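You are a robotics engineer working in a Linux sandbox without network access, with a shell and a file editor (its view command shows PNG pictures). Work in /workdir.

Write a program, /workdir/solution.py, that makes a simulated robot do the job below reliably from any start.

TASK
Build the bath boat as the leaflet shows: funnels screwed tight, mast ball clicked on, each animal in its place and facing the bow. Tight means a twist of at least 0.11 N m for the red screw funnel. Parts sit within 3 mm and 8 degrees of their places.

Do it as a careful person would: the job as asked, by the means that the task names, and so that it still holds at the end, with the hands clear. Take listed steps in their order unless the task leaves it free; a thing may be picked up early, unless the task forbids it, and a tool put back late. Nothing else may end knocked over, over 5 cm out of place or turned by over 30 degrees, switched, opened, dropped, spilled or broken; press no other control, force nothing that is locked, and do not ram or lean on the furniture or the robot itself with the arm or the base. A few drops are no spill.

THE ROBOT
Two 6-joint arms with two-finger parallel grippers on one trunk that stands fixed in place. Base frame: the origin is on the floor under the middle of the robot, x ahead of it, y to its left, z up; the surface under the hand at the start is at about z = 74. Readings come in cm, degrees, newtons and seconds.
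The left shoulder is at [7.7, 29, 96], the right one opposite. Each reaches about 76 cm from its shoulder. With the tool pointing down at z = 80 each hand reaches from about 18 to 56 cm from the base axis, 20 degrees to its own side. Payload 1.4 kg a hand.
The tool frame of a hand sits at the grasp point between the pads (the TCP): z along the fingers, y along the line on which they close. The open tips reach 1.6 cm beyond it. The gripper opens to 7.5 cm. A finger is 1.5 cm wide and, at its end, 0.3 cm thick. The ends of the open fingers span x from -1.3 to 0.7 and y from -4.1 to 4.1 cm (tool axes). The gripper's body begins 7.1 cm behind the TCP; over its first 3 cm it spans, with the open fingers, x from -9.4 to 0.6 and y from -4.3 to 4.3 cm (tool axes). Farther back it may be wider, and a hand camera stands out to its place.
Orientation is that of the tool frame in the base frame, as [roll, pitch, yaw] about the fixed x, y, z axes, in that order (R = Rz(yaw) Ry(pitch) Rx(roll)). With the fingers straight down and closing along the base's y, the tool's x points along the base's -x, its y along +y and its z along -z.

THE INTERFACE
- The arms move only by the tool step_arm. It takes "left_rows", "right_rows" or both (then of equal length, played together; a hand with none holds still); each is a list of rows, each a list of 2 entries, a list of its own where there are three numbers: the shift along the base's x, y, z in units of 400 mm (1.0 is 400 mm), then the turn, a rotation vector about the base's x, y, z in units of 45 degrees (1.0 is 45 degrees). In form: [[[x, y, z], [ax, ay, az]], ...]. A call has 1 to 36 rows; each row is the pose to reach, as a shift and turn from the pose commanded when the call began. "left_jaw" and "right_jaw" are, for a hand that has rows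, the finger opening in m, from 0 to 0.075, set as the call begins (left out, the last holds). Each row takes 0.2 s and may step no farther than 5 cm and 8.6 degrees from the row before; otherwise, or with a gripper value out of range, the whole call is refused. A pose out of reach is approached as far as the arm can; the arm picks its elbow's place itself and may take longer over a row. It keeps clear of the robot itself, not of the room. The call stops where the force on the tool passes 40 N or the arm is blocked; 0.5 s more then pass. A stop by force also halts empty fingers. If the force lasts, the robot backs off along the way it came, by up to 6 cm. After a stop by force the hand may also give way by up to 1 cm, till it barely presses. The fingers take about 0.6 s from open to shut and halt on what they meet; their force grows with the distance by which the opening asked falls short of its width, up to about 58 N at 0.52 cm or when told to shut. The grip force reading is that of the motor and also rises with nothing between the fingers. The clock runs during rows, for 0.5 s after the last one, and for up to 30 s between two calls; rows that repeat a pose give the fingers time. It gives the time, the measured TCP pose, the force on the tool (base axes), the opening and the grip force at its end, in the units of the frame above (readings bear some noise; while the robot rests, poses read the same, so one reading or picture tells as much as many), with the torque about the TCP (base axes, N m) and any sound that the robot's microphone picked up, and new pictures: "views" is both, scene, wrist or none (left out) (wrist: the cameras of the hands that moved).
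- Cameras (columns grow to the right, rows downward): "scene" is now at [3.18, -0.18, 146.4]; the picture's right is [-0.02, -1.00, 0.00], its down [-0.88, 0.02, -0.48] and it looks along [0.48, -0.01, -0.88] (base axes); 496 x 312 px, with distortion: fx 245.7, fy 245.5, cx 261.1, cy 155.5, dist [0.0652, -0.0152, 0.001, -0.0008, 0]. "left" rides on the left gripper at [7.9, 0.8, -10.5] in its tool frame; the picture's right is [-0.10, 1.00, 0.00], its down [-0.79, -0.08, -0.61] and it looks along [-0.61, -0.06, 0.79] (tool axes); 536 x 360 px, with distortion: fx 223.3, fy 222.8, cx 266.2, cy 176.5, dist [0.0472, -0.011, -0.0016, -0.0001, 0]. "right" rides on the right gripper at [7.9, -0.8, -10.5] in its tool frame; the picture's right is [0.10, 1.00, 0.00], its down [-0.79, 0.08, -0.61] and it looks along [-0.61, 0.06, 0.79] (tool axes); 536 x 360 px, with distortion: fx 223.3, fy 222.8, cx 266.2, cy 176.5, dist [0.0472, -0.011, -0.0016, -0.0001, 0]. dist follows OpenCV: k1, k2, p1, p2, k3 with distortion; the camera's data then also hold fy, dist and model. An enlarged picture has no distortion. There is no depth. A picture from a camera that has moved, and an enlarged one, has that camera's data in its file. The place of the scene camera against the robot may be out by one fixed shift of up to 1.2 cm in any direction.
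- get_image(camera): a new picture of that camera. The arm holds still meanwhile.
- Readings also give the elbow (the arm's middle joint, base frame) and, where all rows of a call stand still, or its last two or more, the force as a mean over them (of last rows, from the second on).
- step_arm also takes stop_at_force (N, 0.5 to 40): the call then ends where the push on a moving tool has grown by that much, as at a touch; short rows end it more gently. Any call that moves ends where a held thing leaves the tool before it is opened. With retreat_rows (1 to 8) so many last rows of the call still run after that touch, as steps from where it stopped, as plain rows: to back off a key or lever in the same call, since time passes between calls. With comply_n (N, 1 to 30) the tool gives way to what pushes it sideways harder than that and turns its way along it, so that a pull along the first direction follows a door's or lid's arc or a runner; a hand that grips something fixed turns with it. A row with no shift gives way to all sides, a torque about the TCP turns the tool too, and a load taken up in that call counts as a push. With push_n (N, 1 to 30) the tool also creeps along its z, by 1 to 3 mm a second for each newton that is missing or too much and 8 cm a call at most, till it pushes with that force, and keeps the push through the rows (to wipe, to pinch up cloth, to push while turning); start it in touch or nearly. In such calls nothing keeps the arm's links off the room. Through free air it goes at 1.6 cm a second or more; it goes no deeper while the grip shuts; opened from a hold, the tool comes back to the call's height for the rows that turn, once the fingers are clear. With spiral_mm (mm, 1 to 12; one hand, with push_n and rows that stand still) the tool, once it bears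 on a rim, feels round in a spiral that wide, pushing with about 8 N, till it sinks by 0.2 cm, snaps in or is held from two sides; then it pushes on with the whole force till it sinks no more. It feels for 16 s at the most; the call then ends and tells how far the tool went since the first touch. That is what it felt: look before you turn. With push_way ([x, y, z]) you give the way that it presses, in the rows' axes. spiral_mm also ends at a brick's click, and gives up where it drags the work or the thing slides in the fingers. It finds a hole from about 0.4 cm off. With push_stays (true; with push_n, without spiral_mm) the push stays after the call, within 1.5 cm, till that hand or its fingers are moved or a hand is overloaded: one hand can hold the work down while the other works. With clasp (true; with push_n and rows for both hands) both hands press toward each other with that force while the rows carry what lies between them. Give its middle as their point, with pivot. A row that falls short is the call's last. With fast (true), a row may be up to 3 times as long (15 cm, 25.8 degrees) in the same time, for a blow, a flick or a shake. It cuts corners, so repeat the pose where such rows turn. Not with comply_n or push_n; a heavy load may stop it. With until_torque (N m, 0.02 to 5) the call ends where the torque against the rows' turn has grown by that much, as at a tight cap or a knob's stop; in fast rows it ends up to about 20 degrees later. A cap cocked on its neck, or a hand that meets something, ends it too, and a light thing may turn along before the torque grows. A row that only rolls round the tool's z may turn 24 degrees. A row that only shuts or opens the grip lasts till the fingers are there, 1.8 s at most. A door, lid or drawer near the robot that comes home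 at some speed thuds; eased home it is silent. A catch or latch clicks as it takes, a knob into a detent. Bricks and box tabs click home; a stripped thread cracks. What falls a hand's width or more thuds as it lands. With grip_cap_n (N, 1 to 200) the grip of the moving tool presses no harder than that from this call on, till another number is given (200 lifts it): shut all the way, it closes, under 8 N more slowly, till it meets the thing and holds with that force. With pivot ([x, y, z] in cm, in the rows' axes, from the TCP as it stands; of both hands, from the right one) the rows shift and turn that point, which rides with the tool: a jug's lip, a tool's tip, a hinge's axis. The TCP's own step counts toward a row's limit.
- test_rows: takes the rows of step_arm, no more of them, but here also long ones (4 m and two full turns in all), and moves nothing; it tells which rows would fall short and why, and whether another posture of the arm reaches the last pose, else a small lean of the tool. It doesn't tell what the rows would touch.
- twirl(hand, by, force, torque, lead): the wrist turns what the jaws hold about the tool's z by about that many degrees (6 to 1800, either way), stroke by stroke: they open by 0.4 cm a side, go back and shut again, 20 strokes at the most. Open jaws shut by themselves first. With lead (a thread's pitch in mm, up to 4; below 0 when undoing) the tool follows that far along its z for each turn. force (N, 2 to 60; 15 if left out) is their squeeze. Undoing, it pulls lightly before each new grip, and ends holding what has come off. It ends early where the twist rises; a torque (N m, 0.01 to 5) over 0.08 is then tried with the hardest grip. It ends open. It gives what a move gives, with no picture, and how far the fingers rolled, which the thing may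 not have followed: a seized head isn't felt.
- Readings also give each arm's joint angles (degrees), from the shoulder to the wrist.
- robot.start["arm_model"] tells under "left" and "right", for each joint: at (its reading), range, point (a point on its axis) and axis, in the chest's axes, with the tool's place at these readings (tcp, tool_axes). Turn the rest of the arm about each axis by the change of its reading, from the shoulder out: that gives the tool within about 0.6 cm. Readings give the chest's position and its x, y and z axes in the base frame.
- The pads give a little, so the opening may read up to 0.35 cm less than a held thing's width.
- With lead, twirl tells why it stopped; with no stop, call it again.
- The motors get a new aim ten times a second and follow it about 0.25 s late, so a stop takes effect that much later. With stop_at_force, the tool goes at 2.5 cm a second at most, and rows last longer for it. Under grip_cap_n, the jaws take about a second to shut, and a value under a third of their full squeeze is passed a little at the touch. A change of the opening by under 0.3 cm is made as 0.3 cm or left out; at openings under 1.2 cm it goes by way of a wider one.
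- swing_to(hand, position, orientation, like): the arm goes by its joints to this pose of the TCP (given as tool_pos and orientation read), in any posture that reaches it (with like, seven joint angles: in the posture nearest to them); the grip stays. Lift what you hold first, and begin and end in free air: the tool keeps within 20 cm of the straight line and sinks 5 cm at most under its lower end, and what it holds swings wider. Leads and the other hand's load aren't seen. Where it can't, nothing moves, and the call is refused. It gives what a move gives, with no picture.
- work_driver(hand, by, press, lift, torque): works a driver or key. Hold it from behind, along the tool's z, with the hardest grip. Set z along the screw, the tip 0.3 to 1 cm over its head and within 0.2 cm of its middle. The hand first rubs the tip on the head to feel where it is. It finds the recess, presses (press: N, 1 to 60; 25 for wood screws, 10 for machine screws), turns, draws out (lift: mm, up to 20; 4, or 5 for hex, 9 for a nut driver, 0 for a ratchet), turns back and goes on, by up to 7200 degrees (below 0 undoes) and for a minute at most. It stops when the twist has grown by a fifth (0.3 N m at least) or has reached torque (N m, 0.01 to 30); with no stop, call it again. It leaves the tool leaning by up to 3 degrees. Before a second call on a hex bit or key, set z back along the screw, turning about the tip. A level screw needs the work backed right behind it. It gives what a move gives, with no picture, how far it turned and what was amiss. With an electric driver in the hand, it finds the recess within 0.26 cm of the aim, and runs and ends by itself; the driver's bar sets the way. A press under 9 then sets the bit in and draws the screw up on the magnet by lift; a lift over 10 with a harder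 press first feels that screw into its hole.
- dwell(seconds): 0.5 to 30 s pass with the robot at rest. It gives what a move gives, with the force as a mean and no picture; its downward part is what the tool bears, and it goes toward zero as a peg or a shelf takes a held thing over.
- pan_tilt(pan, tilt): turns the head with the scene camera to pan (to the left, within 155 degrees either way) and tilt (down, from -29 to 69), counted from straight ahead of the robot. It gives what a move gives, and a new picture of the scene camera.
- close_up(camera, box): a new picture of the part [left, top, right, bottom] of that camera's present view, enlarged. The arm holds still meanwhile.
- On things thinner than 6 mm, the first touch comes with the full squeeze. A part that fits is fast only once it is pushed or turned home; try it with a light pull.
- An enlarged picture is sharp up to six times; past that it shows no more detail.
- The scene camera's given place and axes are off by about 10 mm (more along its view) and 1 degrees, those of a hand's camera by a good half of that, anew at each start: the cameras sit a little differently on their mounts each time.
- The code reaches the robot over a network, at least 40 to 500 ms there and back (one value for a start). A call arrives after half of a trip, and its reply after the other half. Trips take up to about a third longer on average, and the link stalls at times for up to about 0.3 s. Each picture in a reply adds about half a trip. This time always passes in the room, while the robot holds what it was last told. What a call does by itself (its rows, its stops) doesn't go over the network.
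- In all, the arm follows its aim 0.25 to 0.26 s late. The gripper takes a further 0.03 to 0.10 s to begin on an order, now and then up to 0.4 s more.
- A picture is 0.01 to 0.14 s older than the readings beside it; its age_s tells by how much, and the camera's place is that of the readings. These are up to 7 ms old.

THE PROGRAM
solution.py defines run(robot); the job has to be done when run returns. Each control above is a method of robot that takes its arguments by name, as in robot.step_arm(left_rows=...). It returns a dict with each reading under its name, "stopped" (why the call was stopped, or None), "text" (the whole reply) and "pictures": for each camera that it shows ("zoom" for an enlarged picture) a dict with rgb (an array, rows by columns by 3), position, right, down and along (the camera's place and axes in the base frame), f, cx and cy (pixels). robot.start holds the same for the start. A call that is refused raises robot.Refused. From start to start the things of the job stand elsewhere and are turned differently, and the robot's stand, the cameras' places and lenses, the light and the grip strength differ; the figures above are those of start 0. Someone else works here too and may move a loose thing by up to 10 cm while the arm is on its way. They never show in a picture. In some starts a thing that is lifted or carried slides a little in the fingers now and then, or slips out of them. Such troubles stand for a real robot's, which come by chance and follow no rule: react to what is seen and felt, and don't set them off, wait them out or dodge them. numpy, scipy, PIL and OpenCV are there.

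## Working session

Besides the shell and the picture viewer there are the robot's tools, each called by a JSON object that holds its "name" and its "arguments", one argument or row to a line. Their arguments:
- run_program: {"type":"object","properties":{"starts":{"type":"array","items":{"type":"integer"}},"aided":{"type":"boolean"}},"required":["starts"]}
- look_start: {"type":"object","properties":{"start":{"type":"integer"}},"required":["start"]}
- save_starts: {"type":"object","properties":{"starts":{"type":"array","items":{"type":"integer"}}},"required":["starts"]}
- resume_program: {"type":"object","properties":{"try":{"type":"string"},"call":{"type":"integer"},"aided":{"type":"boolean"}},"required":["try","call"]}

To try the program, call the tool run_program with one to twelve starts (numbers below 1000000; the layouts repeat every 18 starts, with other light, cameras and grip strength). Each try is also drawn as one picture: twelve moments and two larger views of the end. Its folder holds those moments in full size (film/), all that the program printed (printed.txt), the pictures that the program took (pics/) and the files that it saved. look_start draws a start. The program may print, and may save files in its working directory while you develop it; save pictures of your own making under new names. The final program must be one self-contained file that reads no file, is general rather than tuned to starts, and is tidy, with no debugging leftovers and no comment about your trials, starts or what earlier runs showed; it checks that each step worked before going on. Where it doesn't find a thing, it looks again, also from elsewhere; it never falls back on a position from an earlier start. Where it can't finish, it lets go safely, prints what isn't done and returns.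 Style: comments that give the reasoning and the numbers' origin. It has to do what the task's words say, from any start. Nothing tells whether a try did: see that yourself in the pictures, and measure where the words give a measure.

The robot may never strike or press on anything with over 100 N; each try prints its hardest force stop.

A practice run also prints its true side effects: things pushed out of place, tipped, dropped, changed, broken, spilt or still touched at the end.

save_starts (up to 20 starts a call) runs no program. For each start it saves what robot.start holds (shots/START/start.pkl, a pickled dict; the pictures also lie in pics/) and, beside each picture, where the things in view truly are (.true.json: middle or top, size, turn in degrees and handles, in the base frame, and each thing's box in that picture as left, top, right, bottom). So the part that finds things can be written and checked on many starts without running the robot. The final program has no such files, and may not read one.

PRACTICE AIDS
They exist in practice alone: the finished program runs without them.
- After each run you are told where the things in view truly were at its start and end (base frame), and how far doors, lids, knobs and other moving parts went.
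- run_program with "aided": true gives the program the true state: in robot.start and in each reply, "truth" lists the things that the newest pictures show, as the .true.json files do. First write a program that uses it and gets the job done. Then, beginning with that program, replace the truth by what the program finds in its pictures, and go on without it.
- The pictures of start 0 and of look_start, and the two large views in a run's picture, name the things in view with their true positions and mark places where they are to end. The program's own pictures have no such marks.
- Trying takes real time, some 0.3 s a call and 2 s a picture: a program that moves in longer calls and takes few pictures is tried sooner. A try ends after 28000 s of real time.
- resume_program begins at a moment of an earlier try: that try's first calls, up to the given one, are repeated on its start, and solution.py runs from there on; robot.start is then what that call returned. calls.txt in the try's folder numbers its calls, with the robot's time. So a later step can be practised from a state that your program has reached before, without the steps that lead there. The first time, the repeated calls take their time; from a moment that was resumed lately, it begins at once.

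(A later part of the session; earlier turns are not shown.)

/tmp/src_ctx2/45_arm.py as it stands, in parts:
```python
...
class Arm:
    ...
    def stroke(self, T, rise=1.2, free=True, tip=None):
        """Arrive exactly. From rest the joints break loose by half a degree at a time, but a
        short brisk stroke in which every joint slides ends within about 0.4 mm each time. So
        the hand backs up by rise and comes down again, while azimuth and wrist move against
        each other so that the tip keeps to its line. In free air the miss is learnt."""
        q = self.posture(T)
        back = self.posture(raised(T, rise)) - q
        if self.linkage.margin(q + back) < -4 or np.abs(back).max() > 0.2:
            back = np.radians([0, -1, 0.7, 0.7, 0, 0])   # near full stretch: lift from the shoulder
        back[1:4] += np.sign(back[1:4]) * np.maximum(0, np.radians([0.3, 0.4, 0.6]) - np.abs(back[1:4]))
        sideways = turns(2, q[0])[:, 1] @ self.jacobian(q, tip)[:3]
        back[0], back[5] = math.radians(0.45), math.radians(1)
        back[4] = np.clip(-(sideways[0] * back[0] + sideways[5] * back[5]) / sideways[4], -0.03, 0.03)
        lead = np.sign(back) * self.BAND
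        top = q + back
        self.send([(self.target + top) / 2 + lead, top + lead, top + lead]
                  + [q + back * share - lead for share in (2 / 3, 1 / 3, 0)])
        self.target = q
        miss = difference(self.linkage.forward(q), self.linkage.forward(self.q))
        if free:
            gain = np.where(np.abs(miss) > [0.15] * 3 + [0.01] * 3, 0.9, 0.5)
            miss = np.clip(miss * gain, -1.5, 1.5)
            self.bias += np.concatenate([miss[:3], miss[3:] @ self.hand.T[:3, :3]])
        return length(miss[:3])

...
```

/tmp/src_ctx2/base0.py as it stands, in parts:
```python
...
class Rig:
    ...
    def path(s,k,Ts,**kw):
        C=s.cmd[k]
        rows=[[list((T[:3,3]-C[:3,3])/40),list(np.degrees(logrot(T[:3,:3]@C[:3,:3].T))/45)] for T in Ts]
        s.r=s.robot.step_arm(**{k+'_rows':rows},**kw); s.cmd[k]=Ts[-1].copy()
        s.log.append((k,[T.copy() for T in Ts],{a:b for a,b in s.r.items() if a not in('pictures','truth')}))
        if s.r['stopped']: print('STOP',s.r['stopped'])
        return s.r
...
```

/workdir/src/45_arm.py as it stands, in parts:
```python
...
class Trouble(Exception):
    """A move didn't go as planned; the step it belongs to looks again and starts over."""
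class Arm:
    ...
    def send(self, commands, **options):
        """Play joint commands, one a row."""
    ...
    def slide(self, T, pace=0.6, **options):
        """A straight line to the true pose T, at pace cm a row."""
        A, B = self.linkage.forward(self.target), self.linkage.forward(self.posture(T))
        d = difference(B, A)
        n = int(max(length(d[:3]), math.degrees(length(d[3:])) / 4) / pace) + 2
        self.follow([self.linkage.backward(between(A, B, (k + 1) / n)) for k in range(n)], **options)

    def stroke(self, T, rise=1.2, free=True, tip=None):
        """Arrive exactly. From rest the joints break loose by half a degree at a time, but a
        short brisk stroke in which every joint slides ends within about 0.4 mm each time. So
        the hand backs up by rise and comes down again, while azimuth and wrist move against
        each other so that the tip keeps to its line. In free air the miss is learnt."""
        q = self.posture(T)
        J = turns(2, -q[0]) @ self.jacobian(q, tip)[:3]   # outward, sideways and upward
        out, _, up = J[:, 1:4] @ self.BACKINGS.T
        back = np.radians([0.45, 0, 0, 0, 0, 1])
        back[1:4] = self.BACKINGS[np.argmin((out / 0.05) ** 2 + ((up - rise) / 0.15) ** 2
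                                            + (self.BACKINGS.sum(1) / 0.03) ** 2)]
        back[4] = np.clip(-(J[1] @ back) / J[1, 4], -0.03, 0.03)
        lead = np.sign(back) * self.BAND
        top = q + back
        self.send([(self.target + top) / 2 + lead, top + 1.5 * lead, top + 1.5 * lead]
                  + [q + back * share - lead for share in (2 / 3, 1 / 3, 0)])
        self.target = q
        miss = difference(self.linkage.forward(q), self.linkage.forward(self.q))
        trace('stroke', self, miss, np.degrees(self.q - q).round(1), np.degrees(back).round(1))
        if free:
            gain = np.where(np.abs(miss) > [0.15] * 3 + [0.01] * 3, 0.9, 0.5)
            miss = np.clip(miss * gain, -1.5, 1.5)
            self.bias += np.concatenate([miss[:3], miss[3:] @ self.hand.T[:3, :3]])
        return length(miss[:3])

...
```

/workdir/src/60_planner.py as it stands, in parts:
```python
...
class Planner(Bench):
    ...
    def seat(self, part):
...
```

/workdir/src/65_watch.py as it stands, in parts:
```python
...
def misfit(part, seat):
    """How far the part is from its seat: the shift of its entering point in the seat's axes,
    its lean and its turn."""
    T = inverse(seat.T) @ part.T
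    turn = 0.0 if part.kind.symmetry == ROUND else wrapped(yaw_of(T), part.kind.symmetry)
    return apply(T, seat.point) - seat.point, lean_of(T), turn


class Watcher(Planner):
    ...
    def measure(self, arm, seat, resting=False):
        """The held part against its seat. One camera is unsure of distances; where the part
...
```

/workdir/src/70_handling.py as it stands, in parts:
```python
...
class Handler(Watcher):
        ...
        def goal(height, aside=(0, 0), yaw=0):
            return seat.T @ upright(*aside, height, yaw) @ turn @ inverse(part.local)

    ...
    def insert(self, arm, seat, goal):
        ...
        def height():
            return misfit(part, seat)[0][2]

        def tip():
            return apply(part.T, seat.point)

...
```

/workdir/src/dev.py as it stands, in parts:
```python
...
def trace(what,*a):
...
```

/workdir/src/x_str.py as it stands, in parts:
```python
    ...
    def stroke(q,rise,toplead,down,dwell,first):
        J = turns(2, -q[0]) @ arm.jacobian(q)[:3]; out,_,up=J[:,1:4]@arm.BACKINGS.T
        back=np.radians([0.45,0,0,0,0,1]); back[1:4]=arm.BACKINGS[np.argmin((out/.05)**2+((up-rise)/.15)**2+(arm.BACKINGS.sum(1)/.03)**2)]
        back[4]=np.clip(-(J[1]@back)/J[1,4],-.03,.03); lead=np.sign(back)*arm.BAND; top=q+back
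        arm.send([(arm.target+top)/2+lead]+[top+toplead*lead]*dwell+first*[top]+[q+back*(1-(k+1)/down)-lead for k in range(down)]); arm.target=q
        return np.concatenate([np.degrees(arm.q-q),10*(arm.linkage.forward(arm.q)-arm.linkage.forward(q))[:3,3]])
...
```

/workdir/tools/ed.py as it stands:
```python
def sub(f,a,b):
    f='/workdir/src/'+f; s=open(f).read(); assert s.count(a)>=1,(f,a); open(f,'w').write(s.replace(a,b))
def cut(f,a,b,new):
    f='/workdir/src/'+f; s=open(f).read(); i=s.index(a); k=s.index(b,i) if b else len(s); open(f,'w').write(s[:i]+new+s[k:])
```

```bash
cd /workdir; cat src/65_watch.py src/70_handling.py src/80_job.py src/x_job.py src/dev.py; cat tools/go.sh tools/show.sh tools/v.py tools/ed.py tools/build.py
```

```text
# --------------------------------------------------------------------------
# Measuring while working: the hand, what it holds and the boat against each other
# --------------------------------------------------------------------------

def about_point(doubt, lever):
    """A doubt given about a point, as that of a frame whose origin lies lever from the point."""
    M = np.eye(6)
    M[:3, 3:] = np.cross(np.eye(3), lever).T
    return M @ doubt @ M.T


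def grip_doubt(part, shift, turn):
    """Doubt of a held part's pose in the hand's axes: it turns about the pads."""
    return about_point(spread(shift, turn), part.local[:3, 3] - (0, 0, 1))


def levelled(T):
    return upright(T[0, 3], T[1, 3], TABLE, yaw_of(T))


def misfit(part, seat):
    """How far the part is from its seat: the shift of its entering point in the seat's axes,
    its lean and its turn."""
    T = inverse(seat.T) @ part.T
    turn = 0.0 if part.kind.symmetry == ROUND else wrapped(yaw_of(T), part.kind.symmetry)
    return apply(T, seat.point) - seat.point, lean_of(T), turn


class Watcher(Planner):
    def look(self, arm, points, head=True):
        """The hand's whole picture and its enlargement of the points; the head's as well."""
        return [arm.eye.whole(), arm.eye.zoom(points, 1)] + ([self.head.zoom(points, 4)] if head else [])

    def fit(self, arm, doubts, pictures, things, reaches):
        fit = Fit(doubts, [(pictures, things, self.scenery())], reaches, 160)
        if arm.hand in doubts:
            arm.keep_drift()
        return fit

    def refind(self, arm, part):
        """With the hand over a loose part, see exactly where it stands. Someone may have moved it."""
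        others, expected = self.scenery(), part.local
        merit = recognise(arm.eye.zoom(part.points(), 2), part, others, 1.8, 12 if part.kind.radius > 10 else 180)
        trace('refind', part, merit, difference(part.local, expected))
        if merit < 0.55:
            part.known = False
            raise Trouble(f"the {part.name} isn't where it was")

    def see_load(self, arm, pictures):
        """Follow the held part in the fingers. If it no longer fits, it may have slid."""
        part = arm.held
        doubt = arm.load_doubt + grip_doubt(part, 0.02, 0.4)
        fit = self.fit(arm, {part: doubt}, pictures, [part], (0.3, 0.12, 0.05))
        best = fit.support(part)[0], part.local, doubt
        if best[0] < max(0.6, 0.85 * arm.load_support):
            fit.undo()
            start = part.local
            for slide, swing in ((0, 0), (0.5, 0), (0.2, 14), (0.2, -14)):
                part.local = pose((0, 0, 1 + slide), about('y', swing)) @ pose((0, 0, -1)) @ start
                wide = grip_doubt(part, (0.4, 0.15, 0.4), (4, 12, 8))
                fit = self.fit(arm, {part: wide}, pictures, [part], (0.7, 0.3, 0.12, 0.05))
                trace('slid?', part, fit.support(part)[0], difference(part.local, start))
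                if fit.support(part)[0] > best[0] + 0.04:
                    best = fit.support(part)[0], part.local, wide
        arm.load_support, part.local, doubt = best
        trace('load', part, arm.load_support, fit)
        if arm.load_support < 0.4:
            raise Trouble(f"the {part.name} isn't in the fingers")
        return doubt

    def boat_doubts(self, arm, support):
        """The boat may have been nudged, and each part on it has a little play."""
        doubts = {arm.hand: self.hand_doubt(arm, 2)}
        for part in support.lineage() + [self.deck] * self.deck.done:
            if part is self.hull:
                part.local, doubts[part] = levelled(part.local), on_table(0.4, 2)
            else:
                part.local, doubts[part] = part.home, spread((0.04, 0.04, 0.02), (0.5, 0.5, 1.5))
        return doubts

    def measure(self, arm, seat, resting=False):
        """The held part against its seat. One camera is unsure of distances; where the part
        rests on the rim of its hole, that settles them."""
        part = arm.held
        near = np.linalg.norm(part.kind.points - seat.point, axis=1) < 6
        pictures = self.look(arm, np.vstack([part.points()[near], apply(raised(seat.T, seat.entry), [seat.point])]))
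        doubt = self.see_load(arm, pictures[:2])
        doubts = self.boat_doubts(arm, seat.support)
        things = [frame for frame in doubts if frame is not arm.hand]
        self.fit(arm, doubts, pictures, things, (0.8, 0.3))
        doubts = {frame: value / 4 for frame, value in doubts.items()}
        if resting:
            up = seat.T[:3, 2] @ arm.hand.T[:3, :3]
            h = np.concatenate([up, np.cross(part.local[:3, :3] @ seat.point, up)])
            gain = doubt @ h / (h @ doubt @ h + 0.03 ** 2)
            part.local = nudged(part.local, gain * (seat.entry - misfit(part, seat)[0][2]))
            doubt = doubt - np.outer(gain, h @ doubt)
        fit = self.fit(arm, {part: doubt, **doubts}, pictures, [part] + things, (0.12, 0.05))
        arm.load_doubt = fit.doubt(part)
        trace('measure', part, *misfit(part, seat), ['%.2f' % fit.support(thing)[0] for thing in [part] + things],
              'drift', arm.drift, fit)

    def confirm(self, arm, part, seat):
        """After letting go: is the part where it should be?"""
        pictures = self.look(arm, part.points())
        if seat.support is None:
            part.local = levelled(part.local)
            doubts, things = {arm.hand: self.hand_doubt(arm), part: on_table(0.5, 5)}, [part]
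        else:
            doubts = self.boat_doubts(arm, seat.support)
            things = [frame for frame in doubts if frame is not arm.hand]
            self.fit(arm, doubts, pictures, things, (0.8, 0.3))
            doubts[part], things = spread(0.2, 3), things + [part]
        fit = self.fit(arm, doubts, pictures, things, (0.5, 0.2, 0.08))
        shift, lean, turn = misfit(part, seat)
        trace('confirm', part, shift, lean, turn, fit.support(part)[0], fit)
        if fit.support(part)[0] < 0.45:
            part.known = False
            raise Trouble(f"the {part.name} isn't where it was put")
        if seat.support is not None and (length(shift) > 0.26 or lean > 7 or abs(turn) > 7):
            raise Trouble(f"the {part.name} isn't seated")
# --------------------------------------------------------------------------
# Picking and placing
# --------------------------------------------------------------------------

class Handler(Watcher):
    def make_way(self, arm):
        if self.other(arm).held is None:
            self.park(self.other(arm))

    def over(self, part, hand):
        """By how much the hand must rise for its fingertips to be level with the part's top."""
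        return max(part.points()[:, 2].max() - apply(hand, (0, 0, 1.6))[2], 0) + 0.3

    def pick(self, part, seat, arms):
        """Takes the part with the arm and the grip that suit its seat."""
        kind = part.kind
        for _ in range(4):
            cost, arm, turn, k = self.best_grip(part, seat, arms)
            if cost == np.inf:
                raise Trouble(f'the {part.name} is out of reach')
            planned = part.T @ kind.turns[turn] @ kind.approaches[k]
            self.make_way(arm)
            self.go(arm, lifted(arm, arm.posture(planned), min(self.over(part, planned), 7) + 2.5))
            arm.set_jaws(kind.widths[k] + 2 * SPARE)
            arm.stroke(arm.modelled(arm.target))
            self.refind(arm, part)
            goal = part.T @ kind.turns[turn] @ kind.approaches[k]
            change = difference(goal, planned)
            if length(change[:3]) < 1.5 and length(change[3:]) < 0.25 and self.pick_costs(arm, part, part.T)[turn, k] < np.inf:
                break
            arms = [arm] if self.best_grip(part, seat, [arm])[0] < cost + 2 else arms
        else:
            raise Trouble(f"the {part.name} doesn't keep still")
        q = arm.posture(goal)
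        arm.stroke(arm.modelled(lifted(arm, q, self.over(part, goal) + 0.5)))
        arm.slide(arm.modelled(lifted(arm, q, 0.6)))
        arm.stroke(goal, free=False)
        miss = inverse(goal) @ arm.hand.T
        arm.settle()
        arm.set_jaws(0, 6, grip_cap_n=kind.squeeze)
        trace('grip', part, arm, cost, 'tilt', 180 - lean_of(goal), 'miss', miss[:3, 3], 'width', kind.widths[k], arm.opening,
              np.degrees(q).round())
        # The pads centre the part between them and square it up; the rest of the miss stays.
        stays = pose(miss[:3, 3] * (1, 0, 1), rotation(rotation_vector(miss[:3, :3]) * (0, 1, 0)))
        part.parent, part.local, arm.held = arm.hand, inverse(kind.grips[k] @ stays), part
        arm.free_bias = arm.bias.copy()
        arm.load_doubt, arm.load_support = grip_doubt(part, (0.15, 0.06, 0.15), (1.5, 2, 3)), 0.0
        if arm.opening < 0.6 * kind.widths[k] - 0.4:
            raise Trouble(f'the fingers missed the {part.name}')
        arm.slide(arm.modelled(lifted(arm, arm.target, 3)))
        self.see_load(arm, self.look(arm, part.points(), False))
        return arm

    def let_go(self, arm, seat):
        """Opens just enough, and leaves straight upward."""
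        part, arm.bias = arm.held, arm.free_bias
        arm.settle()
        arm.set_jaws(arm.opening + 0.2 + 2 * RELEASE)
        part.attach(seat.support)
        part.local = raised(part.local, -max(misfit(part, seat)[0][2], 0) if seat.fall else 0)
        arm.held = None
        arm.slide(arm.modelled(lifted(arm, arm.target, min(self.over(part, arm.hand.T), 7) + 1.5)))

    def place(self, arm, seat):
        part = arm.held
        costs = self.place_costs(arm, part, seat).ravel()
        if costs.min() == np.inf:
            raise Trouble(f"the {part.name} can't be put in place as it is held")
        turn = part.kind.turns[costs.argmin()]

        def goal(height, aside=(0, 0), yaw=0):
            return seat.T @ upright(*aside, height, yaw) @ turn @ inverse(part.local)

        self.go(arm, lifted(arm, arm.posture(goal(seat.entry + 1)), 2))
        if seat.support is None:
            arm.stroke(goal(1))
            self.see_load(arm, self.look(arm, part.points(), False))
            arm.stroke(goal(0.7))
            arm.slide(goal(-0.3), 0.3)
        else:
            self.insert(arm, seat, goal)
        self.let_go(arm, seat)
        if seat.support is not None:
            part.home = seat.local @ turn
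        self.confirm(arm, part, seat)

    def insert(self, arm, seat, goal):
        part = arm.held

        def height():
            return misfit(part, seat)[0][2]

        def tip():
            return apply(part.T, seat.point)

        for gap in (1.0, 0.7, 0.7, 0.7):
            arm.stroke(goal(seat.entry + gap), tip=tip())
            self.measure(arm, seat)
            shift, lean, turn = misfit(part, seat)
            if gap < 1 and length(shift[:2]) < 0.15 and lean < 2 and abs(turn) < 2:
                break
        bite = min(0.6, seat.entry)
        for attempt in range(10):
            arm.stroke(goal(seat.entry - bite), free=False, tip=tip())
            trace('try', part, attempt, *misfit(part, seat), 'entry', seat.entry)
            if height() < seat.entry - 0.6 * bite:
                break
            self.measure(arm, seat, resting=True)
        else:
            raise Trouble(f"the {part.name} doesn't find its place")
        arm.slide(goal(seat.fall or -0.4), 0.4)
        trace('down', part, *misfit(part, seat))
ORDER = (['wheel', 'ballast', 'deck', 'cabin', 'roof', 'funnel', 'funnel', 'mast', 'buoy', 'buoy', 'pennant', 'ball']
         + [f'{animal} {piece}' for piece in ('body', 'head') for animal in ('giraffe', 'lion', 'fox')])


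class Builder(Handler):
    def move(self, part, seat):
        """From wherever the part stands to the seat, by way of a stopover if no one grip suits both."""
        for _ in range(3):
            arm = self.holder(part)
            if arm is None:
                cost, first = self.best_grip(part, seat, self.free_arms())[0], seat
                if cost > 8:
                    detour, stop = self.stopover(part, seat)
                    first = stop if detour + 5 < cost else seat
                arm = self.pick(part, first, self.free_arms())
            if self.place_costs(arm, part, seat).min() < 9:
                self.place(arm, seat)
                return
            stop = self.stopover(part, seat)[1]
            trace('stopover', part, stop and stop.T)
            self.place(arm, stop)
        raise Trouble('no')

    def bring_hull(self):
        right = self.pick(self.deck, None, self.arms[1:])
        aside = lifted(right, right.target, 12)
        aside[0] = math.radians(-25)
        self.go(right, aside)
        self.move(self.hull, self.building_site())
        self.hull.done = True
        self.make_way(right)
        self.place(right, self.stopover(self.deck, self.seat(self.deck))[1])

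    def install(self, name):
        part = min((part for part in self.parts if part.name == name and not part.done),
                   key=lambda part: part.T[0, 3])
        self.move(part, self.seat(part))
        part.done = True
def run(robot):
    B,step=restore(robot)
    steps=[lambda:B.set_up(),lambda:B.bring_hull()]+[lambda n=n:B.install(n) for n in ORDER]
    names=['setup','hull']+ORDER
    for k in range(step,DEV.get('until',99)):
        if k>=len(steps): break
        log('=====',k,names[k])
        if names[k] in DEV.get('skip',[]): continue
        steps[k](); checkpoint(B,k+1)
# ---- development hooks (not part of the final program) ----
import sys, os, pickle, json, time
sys.path.insert(0,'/workdir/tools')
np.set_printoptions(precision=2,suppress=True,linewidth=200)
DEV=json.load(open('/workdir/dev.json')) if os.path.exists('/workdir/dev.json') else {}
class Counted:
    def __init__(s,robot): s.robot=robot; s.start=robot.start; s.n=0; s.last=robot.start; s.t=0
    def __getattr__(s,name):
        if name.startswith('__'): raise AttributeError(name)
        f=getattr(s.robot,name)
        if not callable(f) or isinstance(f,type): return f
        def call(**k):
            r=f(**k); s.n+=1; s.t=r.get('t',s.t)
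            if 'left_tool_pos' in r: s.last=r
            text=r.get('text','')
            for line in text.split('\n'):
                if any(w in line.lower() for w in('sound','heard','click','thud','crack','reach')): log('  REPLY',line[:200])
            if r.get('stopped'): log('  STOPPED',r['stopped'])
            return r
        return call
ROBOT=[None]; LOG=[None]
def log(*a): print('%4d %4.0f'%(ROBOT[0].n,ROBOT[0].t),*a,file=LOG[0],flush=True)
def overlay(fit,name):
    ims=[]
    for pic in dict.fromkeys(o.picture for o in fit.outlines):
        im=(255*(np.clip(pic.rgb,0,255)/255)**.7).astype(np.uint8)
        for o in fit.outlines:
            if o.picture is not pic: continue
            px=pic.project(apply(o.thing.T,o.points)); ok=(abs(o.residuals()[0])<2.5*o.tolerance())&(o.weight>.2)
            for (u,v),k in zip(px+.5,ok): u,v=int(u),int(v); im[max(v-1,0):max(v+1,0),max(u-1,0):max(u+1,0)]=(0,255,0) if k else (255,0,255)
        ims.append(np.pad(im,((0,max(0,360-im.shape[0])),(0,0),(0,0))))
    os.makedirs('fits',exist_ok=True)
    if ims: cv2.imwrite('fits/%04d_%s.jpg'%(ROBOT[0].n,name.replace(' ','_')),np.hstack(ims)[...,::-1],[1,92])
def P(T): return '%s y%.1f l%.1f'%(T[:3,3],yaw_of(T),lean_of(T))
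def D(d): return '%s %s'%(d[:3],np.degrees(d[3:]).round(1))
def trace(what,*a):
    if what=='survey':
        c,parts,plan=a; log('survey','; '.join('%s %.2f'%(p.name,m) for p in parts for m,n,T in c if T is p.local and m<.7),'MISSING',[p.name for p in parts if not p.known])
    elif what=='mount': arm,fit,m,s=a; log('mount',arm.side,D(difference(m.local,arm.nominal_mount)),'%.2f'%s); overlay(fit,'mount%.2f'%s)
    elif what=='landmark': arm,fit,l,s,c=a; s<.6 and c>100 and (log('landmark',arm.side,l.name,'%.2f %d'%(s,c)),overlay(fit,l.name))
    elif what=='adjust': a[0].misses=a[1]
    elif what=='head': b,fit,T=a; log('adjust',np.array(b.misses).round(1),*[x.errors*([57.3]*8+[1]*3+[57.3]*2) for x in b.arms]); log('head',D(difference(b.head.frame.T,T)),'%.2f %.2f'%(fit.support(b.deck)[0],fit.support(b.hull)[0])); overlay(fit,'head'); check(b)
    else:
        out=[]
        for x in a:
            if isinstance(x,Fit): overlay(x,what)
            elif isinstance(x,Part): out.append(x.name)
            elif isinstance(x,Arm): out.append(x.side)
            elif isinstance(x,np.ndarray) and x.shape==(4,4): out.append(P(x))
            elif isinstance(x,np.ndarray) and x.shape==(6,) and abs(x[3:]).max()<.6 and not (x==x.round(1)).all(): out.append(D(x))
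            elif isinstance(x,(float,np.floating)): out.append('%.2f'%x)
            else: out.append(str(x))
        log(what,*out)
def check(b):
    n=int(os.getcwd().split('start')[-1].split('_')[0])
    if n>17: return
    NAMES={'blue boat hull':'hull','steel ballast bar':'ballast','red paddle wheel':'wheel','cream boat deck':'deck','white boat cabin':'cabin','green cabin roof':'roof','brown boat mast':'mast','striped lifebuoy':'buoy','yellow pennant':'pennant','red screw funnel':'funnel','red mast ball':'ball'}
    OFFS={'hull':-2.25,'pennant':-1.35,'fox head':.5,'giraffe head':.4,'lion head':.15}; out=[]
    for t in json.load(open(f'/workdir/shots/{n}/pics/000_scene.true.json'))['things']:
        k=NAMES.get(t['name'],t['name']); T=upright(*t['centre'][:2],74,t['yaw'])@pose((-OFFS.get(k,0),0,0))
        e=sorted([p.T[:2,3]-T[:2,3] for p in b.parts if p.name==k and p.known],key=length)
        if e: out.append('%s %s'%(k,(e[0]*10).round().astype(int)))
    log('check mm',' '.join(out))
def checkpoint(B,step):
    fr=lambda f:None if f is None else ('part',B.parts.index(f)) if f in B.parts else ('hand',[a.hand for a in B.arms].index(f))
    st=dict(step=step,n=ROBOT[0].n,start=B.start0,head=B.head_data,headT=B.head.frame.local,
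      B={k:v for k,v in B.__dict__.items() if isinstance(v,(np.ndarray,float,int,np.floating)) or k=='first_seen'},
      arms=[{**{k:v for k,v in a.__dict__.items() if isinstance(v,(np.ndarray,float,np.floating,bool))},'camera':a.camera.local,'held':fr(a.held)} for a in B.arms],
      parts=[{**{k:v for k,v in p.__dict__.items() if k not in('kind','shape','parent')},'parent':fr(p.parent)} for p in B.parts])
    pickle.dump(st,open('ck%02d.pkl'%step,'wb')); log('CHECKPOINT',step,'call',ROBOT[0].n)
def restore(robot):
    r=robot.robot
    if r.start['t']<0.5:
        B=Builder(robot); B.start0=dict(r.start); orig=robot.robot.pan_tilt
        class Tap:
            def __getattr__(s,n):
                if n!='pan_tilt': return getattr(r,n)
                def f(**k): x=orig(**k); B.head_data=x['pictures']['scene']; return x
                return f
        robot.robot=Tap(); return B,0
    st=pickle.load(open('/workdir/'+DEV['resume'],'rb')); robot.start=st['start']; robot.n=st['n']; B=Builder(robot); B.start0=st['start']; B.head_data=st['head']
    fr=lambda f:None if f is None else B.parts[f[1]] if f[0]=='part' else B.arms[f[1]].hand
    B.__dict__.update(st['B']); B.head=Eye(robot,'scene',Frame(st['headT']),st['head'])
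    for a,s in zip(B.arms,st['arms']): a.camera.local=s.pop('camera'); a.held=fr(s.pop('held')); a.__dict__.update(s); a.update_frames()
    for p,s in zip(B.parts,st['parts']): p.parent=fr(s.pop('parent')); p.__dict__.update(s)
    return B,st['step']
_run=run
def run(robot):
    ROBOT[0]=Counted(robot); LOG[0]=open('log.txt','w'); t=time.time()
    try: _run(ROBOT[0])
    except Exception:
        import traceback; log(traceback.format_exc()); print(traceback.format_exc().strip().split("\n")[-1][:150])
    log('end, real %.0f s'%(time.time()-t))
#!/bin/bash
# go.sh 'json' : write dev.json and build the dev program
cd /workdir; echo "$1" > dev.json; python tools/build.py ${2:-src/x_job.py} src/dev.py; python -m pyflakes solution.py 2>/dev/null | grep -v "imported but unused\|redefinition" | head; python -c "import ast;ast.parse(open('solution.py').read())"
#!/bin/bash
# show.sh RUNDIR [grep -v pattern] [tail]
grep -v "^ \+File\|^    \|^$\|Traceback" /workdir/runs/$1*/log.txt | grep -v "${2:-zzzz}" | cut -c1-190 | tail -${3:-60}
# v.py RUN name1 name2 ... : stack overlay pictures into pics/a.png
import cv2,numpy as np,glob,sys
d=glob.glob('/workdir/runs/%s*'%sys.argv[1])[0] if '/' not in sys.argv[1] else sys.argv[1]
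ims=[cv2.imread(sorted(glob.glob(f'{d}/fits/*{n}*')+glob.glob(f'{d}/pics/{n}*.png')+glob.glob(f'{d}/film/{n}*.png'))[-1]) for n in sys.argv[2:]]
rows=[[]]
for i in ims:
    if sum(x.shape[1] for x in rows[-1])+i.shape[1]>1620: rows.append([])
    rows[-1].append(i)
rows=[np.hstack([np.pad(x,((0,max(y.shape[0] for y in r)-x.shape[0]),(0,0),(0,0))) for x in r]) for r in rows if r]
w=max(r.shape[1] for r in rows)
cv2.imwrite('/workdir/pics/a.png',np.vstack([np.pad(r,((0,0),(0,w-r.shape[1]),(0,0))) for r in rows]))
def sub(f,a,b):
    f='/workdir/src/'+f; s=open(f).read(); assert s.count(a)>=1,(f,a); open(f,'w').write(s.replace(a,b))
def cut(f,a,b,new):
    f='/workdir/src/'+f; s=open(f).read(); i=s.index(a); k=s.index(b,i) if b else len(s); open(f,'w').write(s[:i]+new+s[k:])
import sys,glob
# usage: build.py [extra dev files...]; only= prefix list
parts=sorted(glob.glob('/workdir/src/[0-9][0-9]_*.py'))
args=sys.argv[1:]
if args and args[0].startswith('upto'): parts=[p for p in parts if int(p.split('/')[-1][:2])<=int(args[0][4:])]; args=args[1:]
open('/workdir/solution.py','w').write('\n\n\n'.join(open(p).read().strip('\n') for p in parts+args)+'\n')
```

```bash
cd /workdir; cat > /tmp/e.py <<'E'
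import sys; sys.path.insert(0,'tools')
from ed import *
sub('45_arm.py',"""        self.send([(self.target + top) / 2 + lead, top + 1.5 * lead, top + 1.5 * lead]
                  + [q + back * share - lead for share in (2 / 3, 1 / 3, 0)])""",
"""        self.send([(self.target + top) / 2 + lead, top + lead, top + lead]
                  + [q + back * share - lead for share in (0.8, 0.6, 0.4, 0.2, 0)])""")
E
python /tmp/e.py; cat src/x_str.py; tools/go.sh '{"until":9,"resume":"runs/015_start2/ck03.pkl"}'
```

```text
def run(robot):
    B,step=restore(robot); arm=B.arms[0]; arm.bias=np.zeros(6); B.park(B.arms[1]); rng=np.random.default_rng(1)
    def stroke(q,rise,toplead,down,dwell,first):
        J = turns(2, -q[0]) @ arm.jacobian(q)[:3]; out,_,up=J[:,1:4]@arm.BACKINGS.T
        back=np.radians([0.45,0,0,0,0,1]); back[1:4]=arm.BACKINGS[np.argmin((out/.05)**2+((up-rise)/.15)**2+(arm.BACKINGS.sum(1)/.03)**2)]
        back[4]=np.clip(-(J[1]@back)/J[1,4],-.03,.03); lead=np.sign(back)*arm.BAND; top=q+back
        arm.send([(arm.target+top)/2+lead]+[top+toplead*lead]*dwell+first*[top]+[q+back*(1-(k+1)/down)-lead for k in range(down)]); arm.target=q
        return np.concatenate([np.degrees(arm.q-q),10*(arm.linkage.forward(arm.q)-arm.linkage.forward(q))[:3,3]])
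    for T in (hand_pose((33.8,14.8,86),-90,30),hand_pose((34,-5,88),0,0),hand_pose((52,25,92),0,25)):
        q0=arm.posture(T); B.go(arm,q0); log('posture',np.degrees(q0))
        for v in ((1.2,1.5,3,2,0),(1.2,1,3,2,0),(1.2,1,5,2,0),(1.2,1,2,2,1),(2,1,4,2,0)):
            E=[]
            for k in range(6):
                if k%2: arm.slide(raised(T,.9 if k%4==1 else -.8))
                E.append(stroke(arm.posture(shifted(T,rng.normal(0,.1,3))),*v))
            E=np.array(E); log(v,'mean',E.mean(0).round(1),'sd',E.std(0),'J2',E[:,1].round(1))
```

View /workdir/start0/pics/000_scene.png

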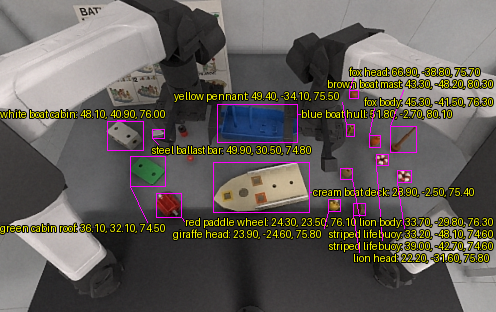

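{"name": "resume_program", "arguments": {
  "try": "runs/015_start2",
  "call": 181
}}

```text
start 2: the program ran to its end; ended at 324 s after 64 calls; force stops 0; side effects: boat ballast is still touched; picture: runs/017_start2/film.png
truly, at the start (base frame, cm): blue boat hull middle [51.8, -6.9, 80.1], turned -94.0 degrees; steel ballast bar middle [27.6, 24.1, 74.8], turned -97.0 degrees; cream boat deck middle [35.4, -5.9, 75.4], turned -82.0 degrees; white boat cabin middle [33.8, 32.5, 76.0], turned -16.0 degrees; green cabin roof middle [37.1, 21.5, 74.5], turned 35.0 degrees; brown boat mast middle [39.4, -37.2, 80.3], turned -83.0 degrees; striped lifebuoy middle [38.8, -43.4, 74.6], turned 113.0 degrees; striped lifebuoy middle [66.0, -27.5, 74.6], turned -107.0 degrees; yellow pennant middle [37.1, -31.1, 75.5], turned -140.0 degrees; giraffe body middle [45.5, -45.0, 77.4], turned -128.0 degrees; giraffe head middle [48.1, -57.9, 75.8], turned 165.0 degrees; lion body middle [48.4, -28.3, 76.3], turned 144.0 degrees; lion head middle [68.5, -35.1, 75.8], turned 3.0 degrees; fox body middle [51.2, -34.5, 76.3], turned 91.0 degrees; fox head middle [28.6, -41.1, 75.7], turned 52.0 degrees; red screw funnel middle [45.6, 14.1, 75.8], turned 12.0 degrees
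truly, at the end (base frame, cm): blue boat hull middle [34.0, -2.1, 80.1], turned -89.0 degrees; steel ballast bar middle [34.0, -6.1, 76.1], turned -89.0 degrees; red paddle wheel middle [33.8, 12.4, 77.3], turned -89.0 degrees; cream boat deck middle [51.9, -6.4, 75.4], turned -90.0 degrees; white boat cabin middle [33.8, 32.5, 76.0], turned -16.0 degrees; brown boat mast middle [39.4, -37.2, 80.3], turned -83.0 degrees; striped lifebuoy middle [38.8, -43.4, 74.6], turned 113.0 degrees; striped lifebuoy middle [66.0, -27.5, 74.6], turned -107.0 degrees; yellow pennant middle [37.1, -31.1, 75.5], turned -140.0 degrees; giraffe body middle [45.5, -45.0, 77.4], turned -128.0 degrees; giraffe head middle [48.1, -57.9, 75.8], turned 165.0 degrees; lion body middle [48.4, -28.3, 76.3], turned 144.0 degrees; lion head middle [68.5, -35.1, 75.8], turned 3.0 degrees; fox body middle [51.2, -34.5, 76.3], turned 91.0 degrees; fox head middle [28.6, -41.1, 75.7], turned 52.0 degrees; red screw funnel middle [45.6, 14.1, 75.8], turned 12.0 degrees
<run_path>.Trouble: the ballast doesn't find its place
```

```bash
cd /workdir; tools/show.sh 017 zzz 80; ls runs/017_start2/fits
```

```text
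 181    0 ===== 3 ballast
 184  269 stroke left [0.01 0.07 0.24] [-0.2 -0.1 -0.3] [-0.2  0.5  0.1 -0.5 -0.2 -0.5] [ 0.4 -2.2 -0.9  3.1  0.9  1. ]
 185  269 refind ballast 0.98 [-0.11  0.08 -0.  ] [-0.  -0.  -0.8]
 186  272 stroke left [-0.09  0.03 -0.04] [0.  0.3 0.1] [-0.  -0.2  0.  -0.2 -0.   0.1] [ 0.4 -2.4 -0.6  2.9  0.9  1. ]
 188  275 stroke left [ 0.17 -0.   -0.02] [-0.1 -0.5  0. ] [-0.1  0.2 -0.2  0.6  0.  -0. ] [ 0.4 -2.4 -0.8  3.4  0.9  1. ]
 189  277 grip ballast left 2.42 tilt 0.00 miss [ 0.17 -0.02 -0.02] width 5.00 4.97 [-13.  21. 123.  36.   2.  -8.]
 192  279 load ballast 0.95
 194  289 stroke left [ 0.16 -0.16  0.19] [-0.3 -0.3  0.2] [-0.   0.   0.4 -0.1  0.   0.2] [ 0.4 -1.2 -0.6  1.7  1.3  1. ]
 197  289 load ballast 0.88
 197  289 measure ballast [-0.12 -0.1   1.55] 0.38 -0.42 ['0.87', '0.90'] drift [ 0.07 -0.06 -0.06] [ 0.1 -0.2  0.1]
 198  292 stroke left [-0.19  0.1  -0.03] [ 0.1  0.1 -0.1] [ 0.1  0.4 -0.8  0.3 -0.  -0. ] [ 0.4 -1.2 -0.6  1.7  1.2  1. ]
 201  292 load ballast 0.87
 201  292 measure ballast [0.09 0.28 1.49] 0.31 0.39 ['0.87', '0.95'] drift [ 0.15 -0.04 -0.07] [ 0.  -0.4  0.2]
 202  295 stroke left [ 0.07 -0.09  0.3 ] [-0.3 -0.1  0. ] [-0.   0.3  0.2 -0.2 -0.1 -0. ] [ 0.4 -1.2 -0.6  1.7  1.2  1. ]
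 205  295 load ballast 0.88
 205  295 measure ballast [-0.1  -0.07  1.19] 0.38 0.00 ['0.87', '0.90'] drift [ 0.15 -0.06 -0.09] [ 0.  -0.3  0.2]
 206  298 stroke left [-0.05  0.12 -0.68] [0.4 0.  0.1] [ 0.  -0.6 -0.5  0.8  0.2  0.1] [ 0.4 -1.  -0.9  2.   1.3  1. ]
 206  298 try ballast 0 [0.14 0.05 0.87] 0.36 -0.07 entry 0.80
 209  298 load ballast 0.89
 209  298 measure ballast [0.11 0.01 0.84] 0.35 -0.05 ['0.87', '0.92'] drift [ 0.09 -0.02 -0.08] [-0.  -0.2  0.2]
 210  300 stroke left [-0.04  0.22 -0.64] [0.3 0.  0.1] [-0.1 -0.3 -0.9  0.9  0.2  0.1] [ 0.4 -1.  -0.9  2.   1.2  1. ]
 210  300 try ballast 1 [0.24 0.04 0.83] 0.33 -0.15 entry 0.80
 213  300 load ballast 0.88
 213  300 measure ballast [0.23 0.06 0.82] 0.38 -0.08 ['0.87', '0.92'] drift [ 0.12 -0.03 -0.08] [-0.1 -0.2  0.2]
 214  303 stroke left [ 0.03  0.09 -0.63] [ 0.2 -0.2  0.3] [-0.  -0.4 -0.7  1.1  0.2  0.3] [ 0.4 -1.  -0.9  2.   1.2  1. ]
 214  303 try ballast 2 [ 0.1  -0.04  0.82] 0.24 -0.29 entry 0.80
 217  303 load ballast 0.86
 217  303 measure ballast [ 0.1  -0.05  0.83] 0.23 -0.30 ['0.86', '0.89'] drift [ 0.09 -0.02 -0.05] [-0.1 -0.1  0.1]
 218  306 stroke left [ 0.29 -0.   -0.59] [ 0.  -0.7  0.4] [-0.1 -0.4 -0.5  1.3  0.5  0.3] [ 0.4 -1.  -0.9  2.   1.2  1. ]
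 218  306 try ballast 3 [-0.   -0.32  0.78] 0.72 -0.40 entry 0.80
 221  306 load ballast 0.86
 221  306 measure ballast [ 0.01 -0.34  0.8 ] 0.69 -0.53 ['0.86', '0.91'] drift [ 0.08 -0.04 -0.04] [-0.1 -0.1  0.1]
 222  309 stroke left [-0.05  0.2  -0.67] [0.2 0.1 0.2] [-0.1 -0.4 -0.9  1.   0.1  0.1] [ 0.4 -1.  -0.9  2.   1.2  1. ]
 222  309 try ballast 4 [0.22 0.05 0.87] 0.26 -0.22 entry 0.80
 225  309 load ballast 0.90
 225  309 measure ballast [0.2  0.06 0.82] 0.24 -0.14 ['0.86', '0.93'] drift [ 0.09 -0.03 -0.07] [-0.  -0.1  0.1]
 226  312 stroke left [ 0.03  0.16 -0.64] [ 0.3 -0.2  0. ] [-0.  -0.5 -0.6  0.9  0.3 -0. ] [ 0.4 -1.  -0.9  2.   1.2  1. ]
 226  312 try ballast 5 [ 0.17 -0.04  0.83] 0.35 -0.03 entry 0.80
 229  312 load ballast 0.87
 229  312 measure ballast [0.19 0.   0.81] 0.40 -0.02 ['0.86', '0.91'] drift [ 0.13 -0.04 -0.1 ] [-0.1 -0.2  0.1]
 230  315 stroke left [ 0.07  0.06 -0.61] [ 0.2 -0.3  0. ] [ 0.  -0.4 -0.5  1.   0.4  0.1] [ 0.4 -1.  -0.9  2.   1.2  1. ]
 230  315 try ballast 6 [ 0.07 -0.08  0.8 ] 0.39 -0.03 entry 0.80
 233  315 load ballast 0.86
 233  315 measure ballast [ 0.07 -0.14  0.82] 0.46 0.10 ['0.86', '0.93'] drift [ 0.07 -0.04 -0.06] [-0.1 -0.1  0.2]
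 234  318 stroke left [-0.02  0.14 -0.61] [ 0.3 -0.   0.1] [-0.  -0.4 -0.6  0.8  0.2  0.1] [ 0.4 -1.  -0.9  2.   1.2  1. ]
 234  318 try ballast 7 [0.16 0.01 0.81] 0.31 -0.09 entry 0.80
 237  318 load ballast 0.85
 237  318 measure ballast [0.15 0.04 0.8 ] 0.30 -0.20 ['0.85', '0.90'] drift [ 0.1  -0.04 -0.07] [-0.1 -0.2  0.1]
 238  321 stroke left [ 0.04  0.2  -0.59] [ 0.2 -0.1 -0.1] [-0.1 -0.3 -0.8  1.   0.2 -0.2] [ 0.4 -1.  -0.9  2.   1.2  1. ]
 238  321 try ballast 8 [ 0.21 -0.05  0.78] 0.23 0.09 entry 0.80
 241  321 load ballast 0.87
 241  321 measure ballast [0.23 0.01 0.82] 0.28 0.18 ['0.86', '0.90'] drift [ 0.14 -0.04 -0.03] [-0.2 -0.2  0.2]
 242  324 stroke left [ 0.01  0.19 -0.64] [ 0.4 -0.1  0. ] [-0.  -0.4 -0.7  0.9  0.4 -0. ] [ 0.4 -1.  -0.9  2.   1.2  1. ]
 242  324 try ballast 9 [ 0.21 -0.02  0.83] 0.41 -0.02 entry 0.80
 245  324 load ballast 0.86
 245  324 measure ballast [ 0.2  -0.05  0.81] 0.39 0.01 ['0.86', '0.89'] drift [ 0.12 -0.03 -0.04] [-0.1 -0.2  0.2]
<run_path>.Trouble: the ballast doesn't find its place
 245  324 end, real 57 s
0192_load.jpg
0197_load.jpg
0197_measure.jpg
0201_load.jpg
0201_measure.jpg
0205_load.jpg
0205_measure.jpg
0209_load.jpg
0209_measure.jpg
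0213_load.jpg
0213_measure.jpg
0217_load.jpg
0217_measure.jpg
0221_load.jpg
0221_measure.jpg
0225_load.jpg
0225_measure.jpg
0229_load.jpg
0229_measure.jpg
0233_load.jpg
0233_measure.jpg
0237_load.jpg
0237_measure.jpg
0241_load.jpg
0241_measure.jpg
0245_load.jpg
0245_measure.jpg
```

```bash
cd /workdir; cat > /tmp/e.py <<'E'
import sys; sys.path.insert(0,'tools')
from ed import *
cut('70_handling.py',"        bite = min(0.6, seat.entry)","        arm.slide(goal(seat.fall or","""        bite, aside = min(0.6, seat.entry), np.zeros(2)
        for attempt in range(16):
            # The cameras may be half a millimetre out, so later tries feel round their aim.
            probe = 0.03 * math.sqrt(max(attempt - 2, 0)) * np.array([math.cos(2.4 * attempt), math.sin(2.4 * attempt)])
            arm.stroke(goal(seat.entry - bite, aside + probe), free=False, tip=tip())
            trace('try', part, attempt, *misfit(part, seat), 'entry', seat.entry, 'aside', aside, probe)
            if height() < seat.entry - 0.6 * bite:
                break
            self.measure(arm, seat, resting=True)
            aside -= np.clip(0.55 * (misfit(part, seat)[0][:2] - probe), -0.15, 0.15)
        else:
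            raise Trouble(f"the {part.name} doesn't find its place")
""")
sub('70_handling.py',"arm.slide(goal(seat.fall or -0.4), 0.4)","arm.slide(goal(seat.fall or -0.4, aside), 0.4)")
E
python /tmp/e.py; tools/go.sh '{"until":9,"resume":"runs/015_start2/ck03.pkl"}'; python tools/v.py 017 0205_measure 0245_measure
```

```text
(no output)
```

View /workdir/pics/a.png

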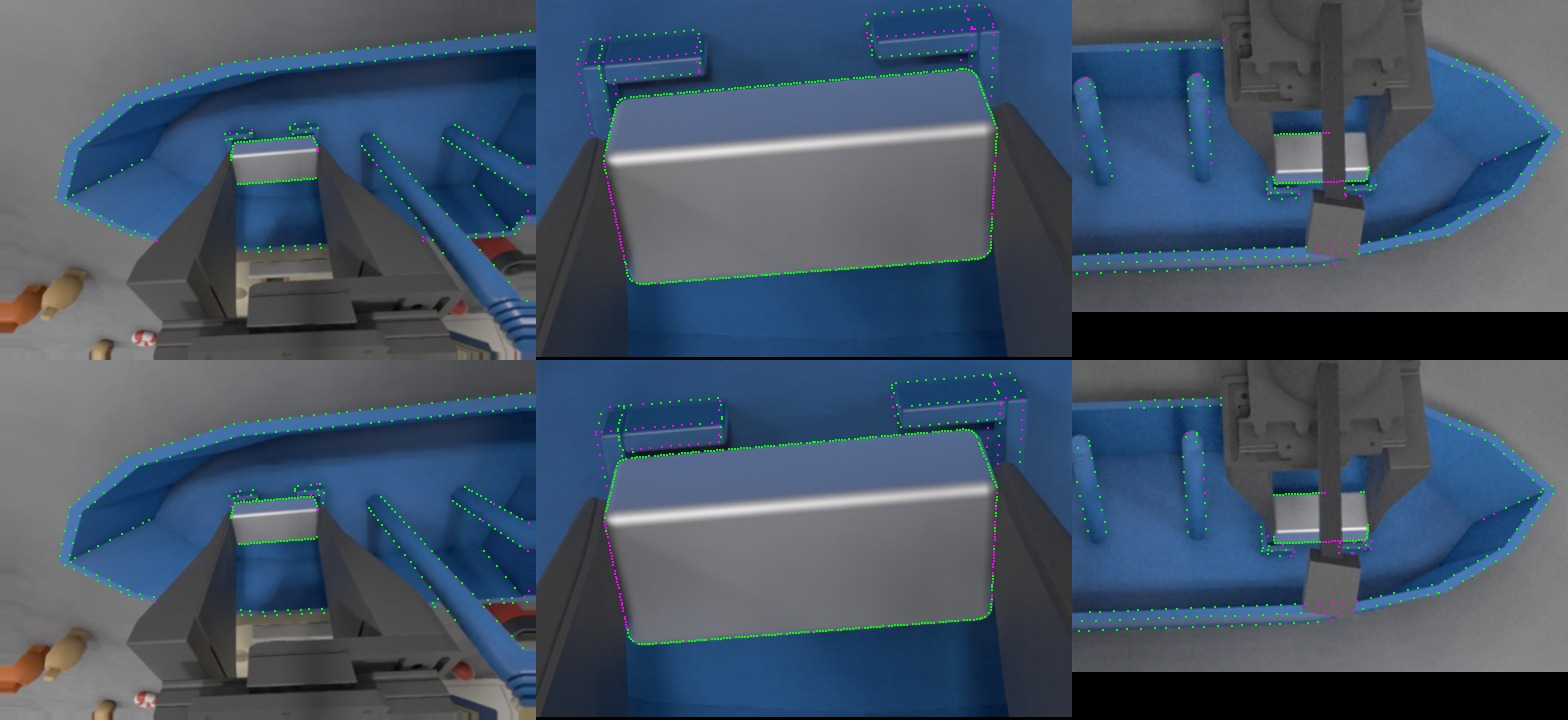

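{"name": "resume_program", "arguments": {
  "try": "runs/015_start2",
  "call": 181
}}

```text
start 2: the program ran to its end; ended at 524 s after 210 calls; force stops 0; side effects: boat funnel0 is still touched; picture: runs/018_start2/film.png
truly, at the start (base frame, cm): blue boat hull middle [51.8, -6.9, 80.1], turned -94.0 degrees; steel ballast bar middle [27.6, 24.1, 74.8], turned -97.0 degrees; cream boat deck middle [35.4, -5.9, 75.4], turned -82.0 degrees; white boat cabin middle [33.8, 32.5, 76.0], turned -16.0 degrees; green cabin roof middle [37.1, 21.5, 74.5], turned 35.0 degrees; brown boat mast middle [39.4, -37.2, 80.3], turned -83.0 degrees; striped lifebuoy middle [38.8, -43.4, 74.6], turned 113.0 degrees; striped lifebuoy middle [66.0, -27.5, 74.6], turned -107.0 degrees; yellow pennant middle [37.1, -31.1, 75.5], turned -140.0 degrees; giraffe body middle [45.5, -45.0, 77.4], turned -128.0 degrees; giraffe head middle [48.1, -57.9, 75.8], turned 165.0 degrees; lion body middle [48.4, -28.3, 76.3], turned 144.0 degrees; lion head middle [68.5, -35.1, 75.8], turned 3.0 degrees; fox body middle [51.2, -34.5, 76.3], turned 91.0 degrees; fox head middle [28.6, -41.1, 75.7], turned 52.0 degrees; red screw funnel middle [45.6, 14.1, 75.8], turned 12.0 degrees
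truly, at the end (base frame, cm): blue boat hull middle [33.8, -2.7, 80.1], turned -89.0 degrees; red paddle wheel middle [33.5, 11.9, 77.3], turned -89.0 degrees; cream boat deck middle [33.8, -4.9, 79.9], turned -89.0 degrees; white boat cabin middle [33.7, 2.6, 81.9], turned -89.0 degrees; green cabin roof middle [33.8, 2.6, 84.4], turned -89.0 degrees; brown boat mast middle [39.4, -37.2, 80.3], turned -83.0 degrees; striped lifebuoy middle [38.8, -43.4, 74.6], turned 113.0 degrees; striped lifebuoy middle [66.0, -27.5, 74.6], turned -107.0 degrees; yellow pennant middle [37.1, -31.1, 75.5], turned -140.0 degrees; giraffe body middle [45.5, -45.0, 77.4], turned -128.0 degrees; giraffe head middle [48.1, -57.9, 75.8], turned 165.0 degrees; lion body middle [48.4, -28.3, 76.3], turned 144.0 degrees; lion head middle [68.5, -35.1, 75.8], turned 3.0 degrees; fox body middle [51.2, -34.5, 76.3], turned 91.0 degrees; fox head middle [28.6, -41.1, 75.7], turned 52.0 degrees; red screw funnel middle [33.7, -0.2, 87.9], turned -1.0 degrees
<run_path>.Trouble: the funnel doesn't find its place
```

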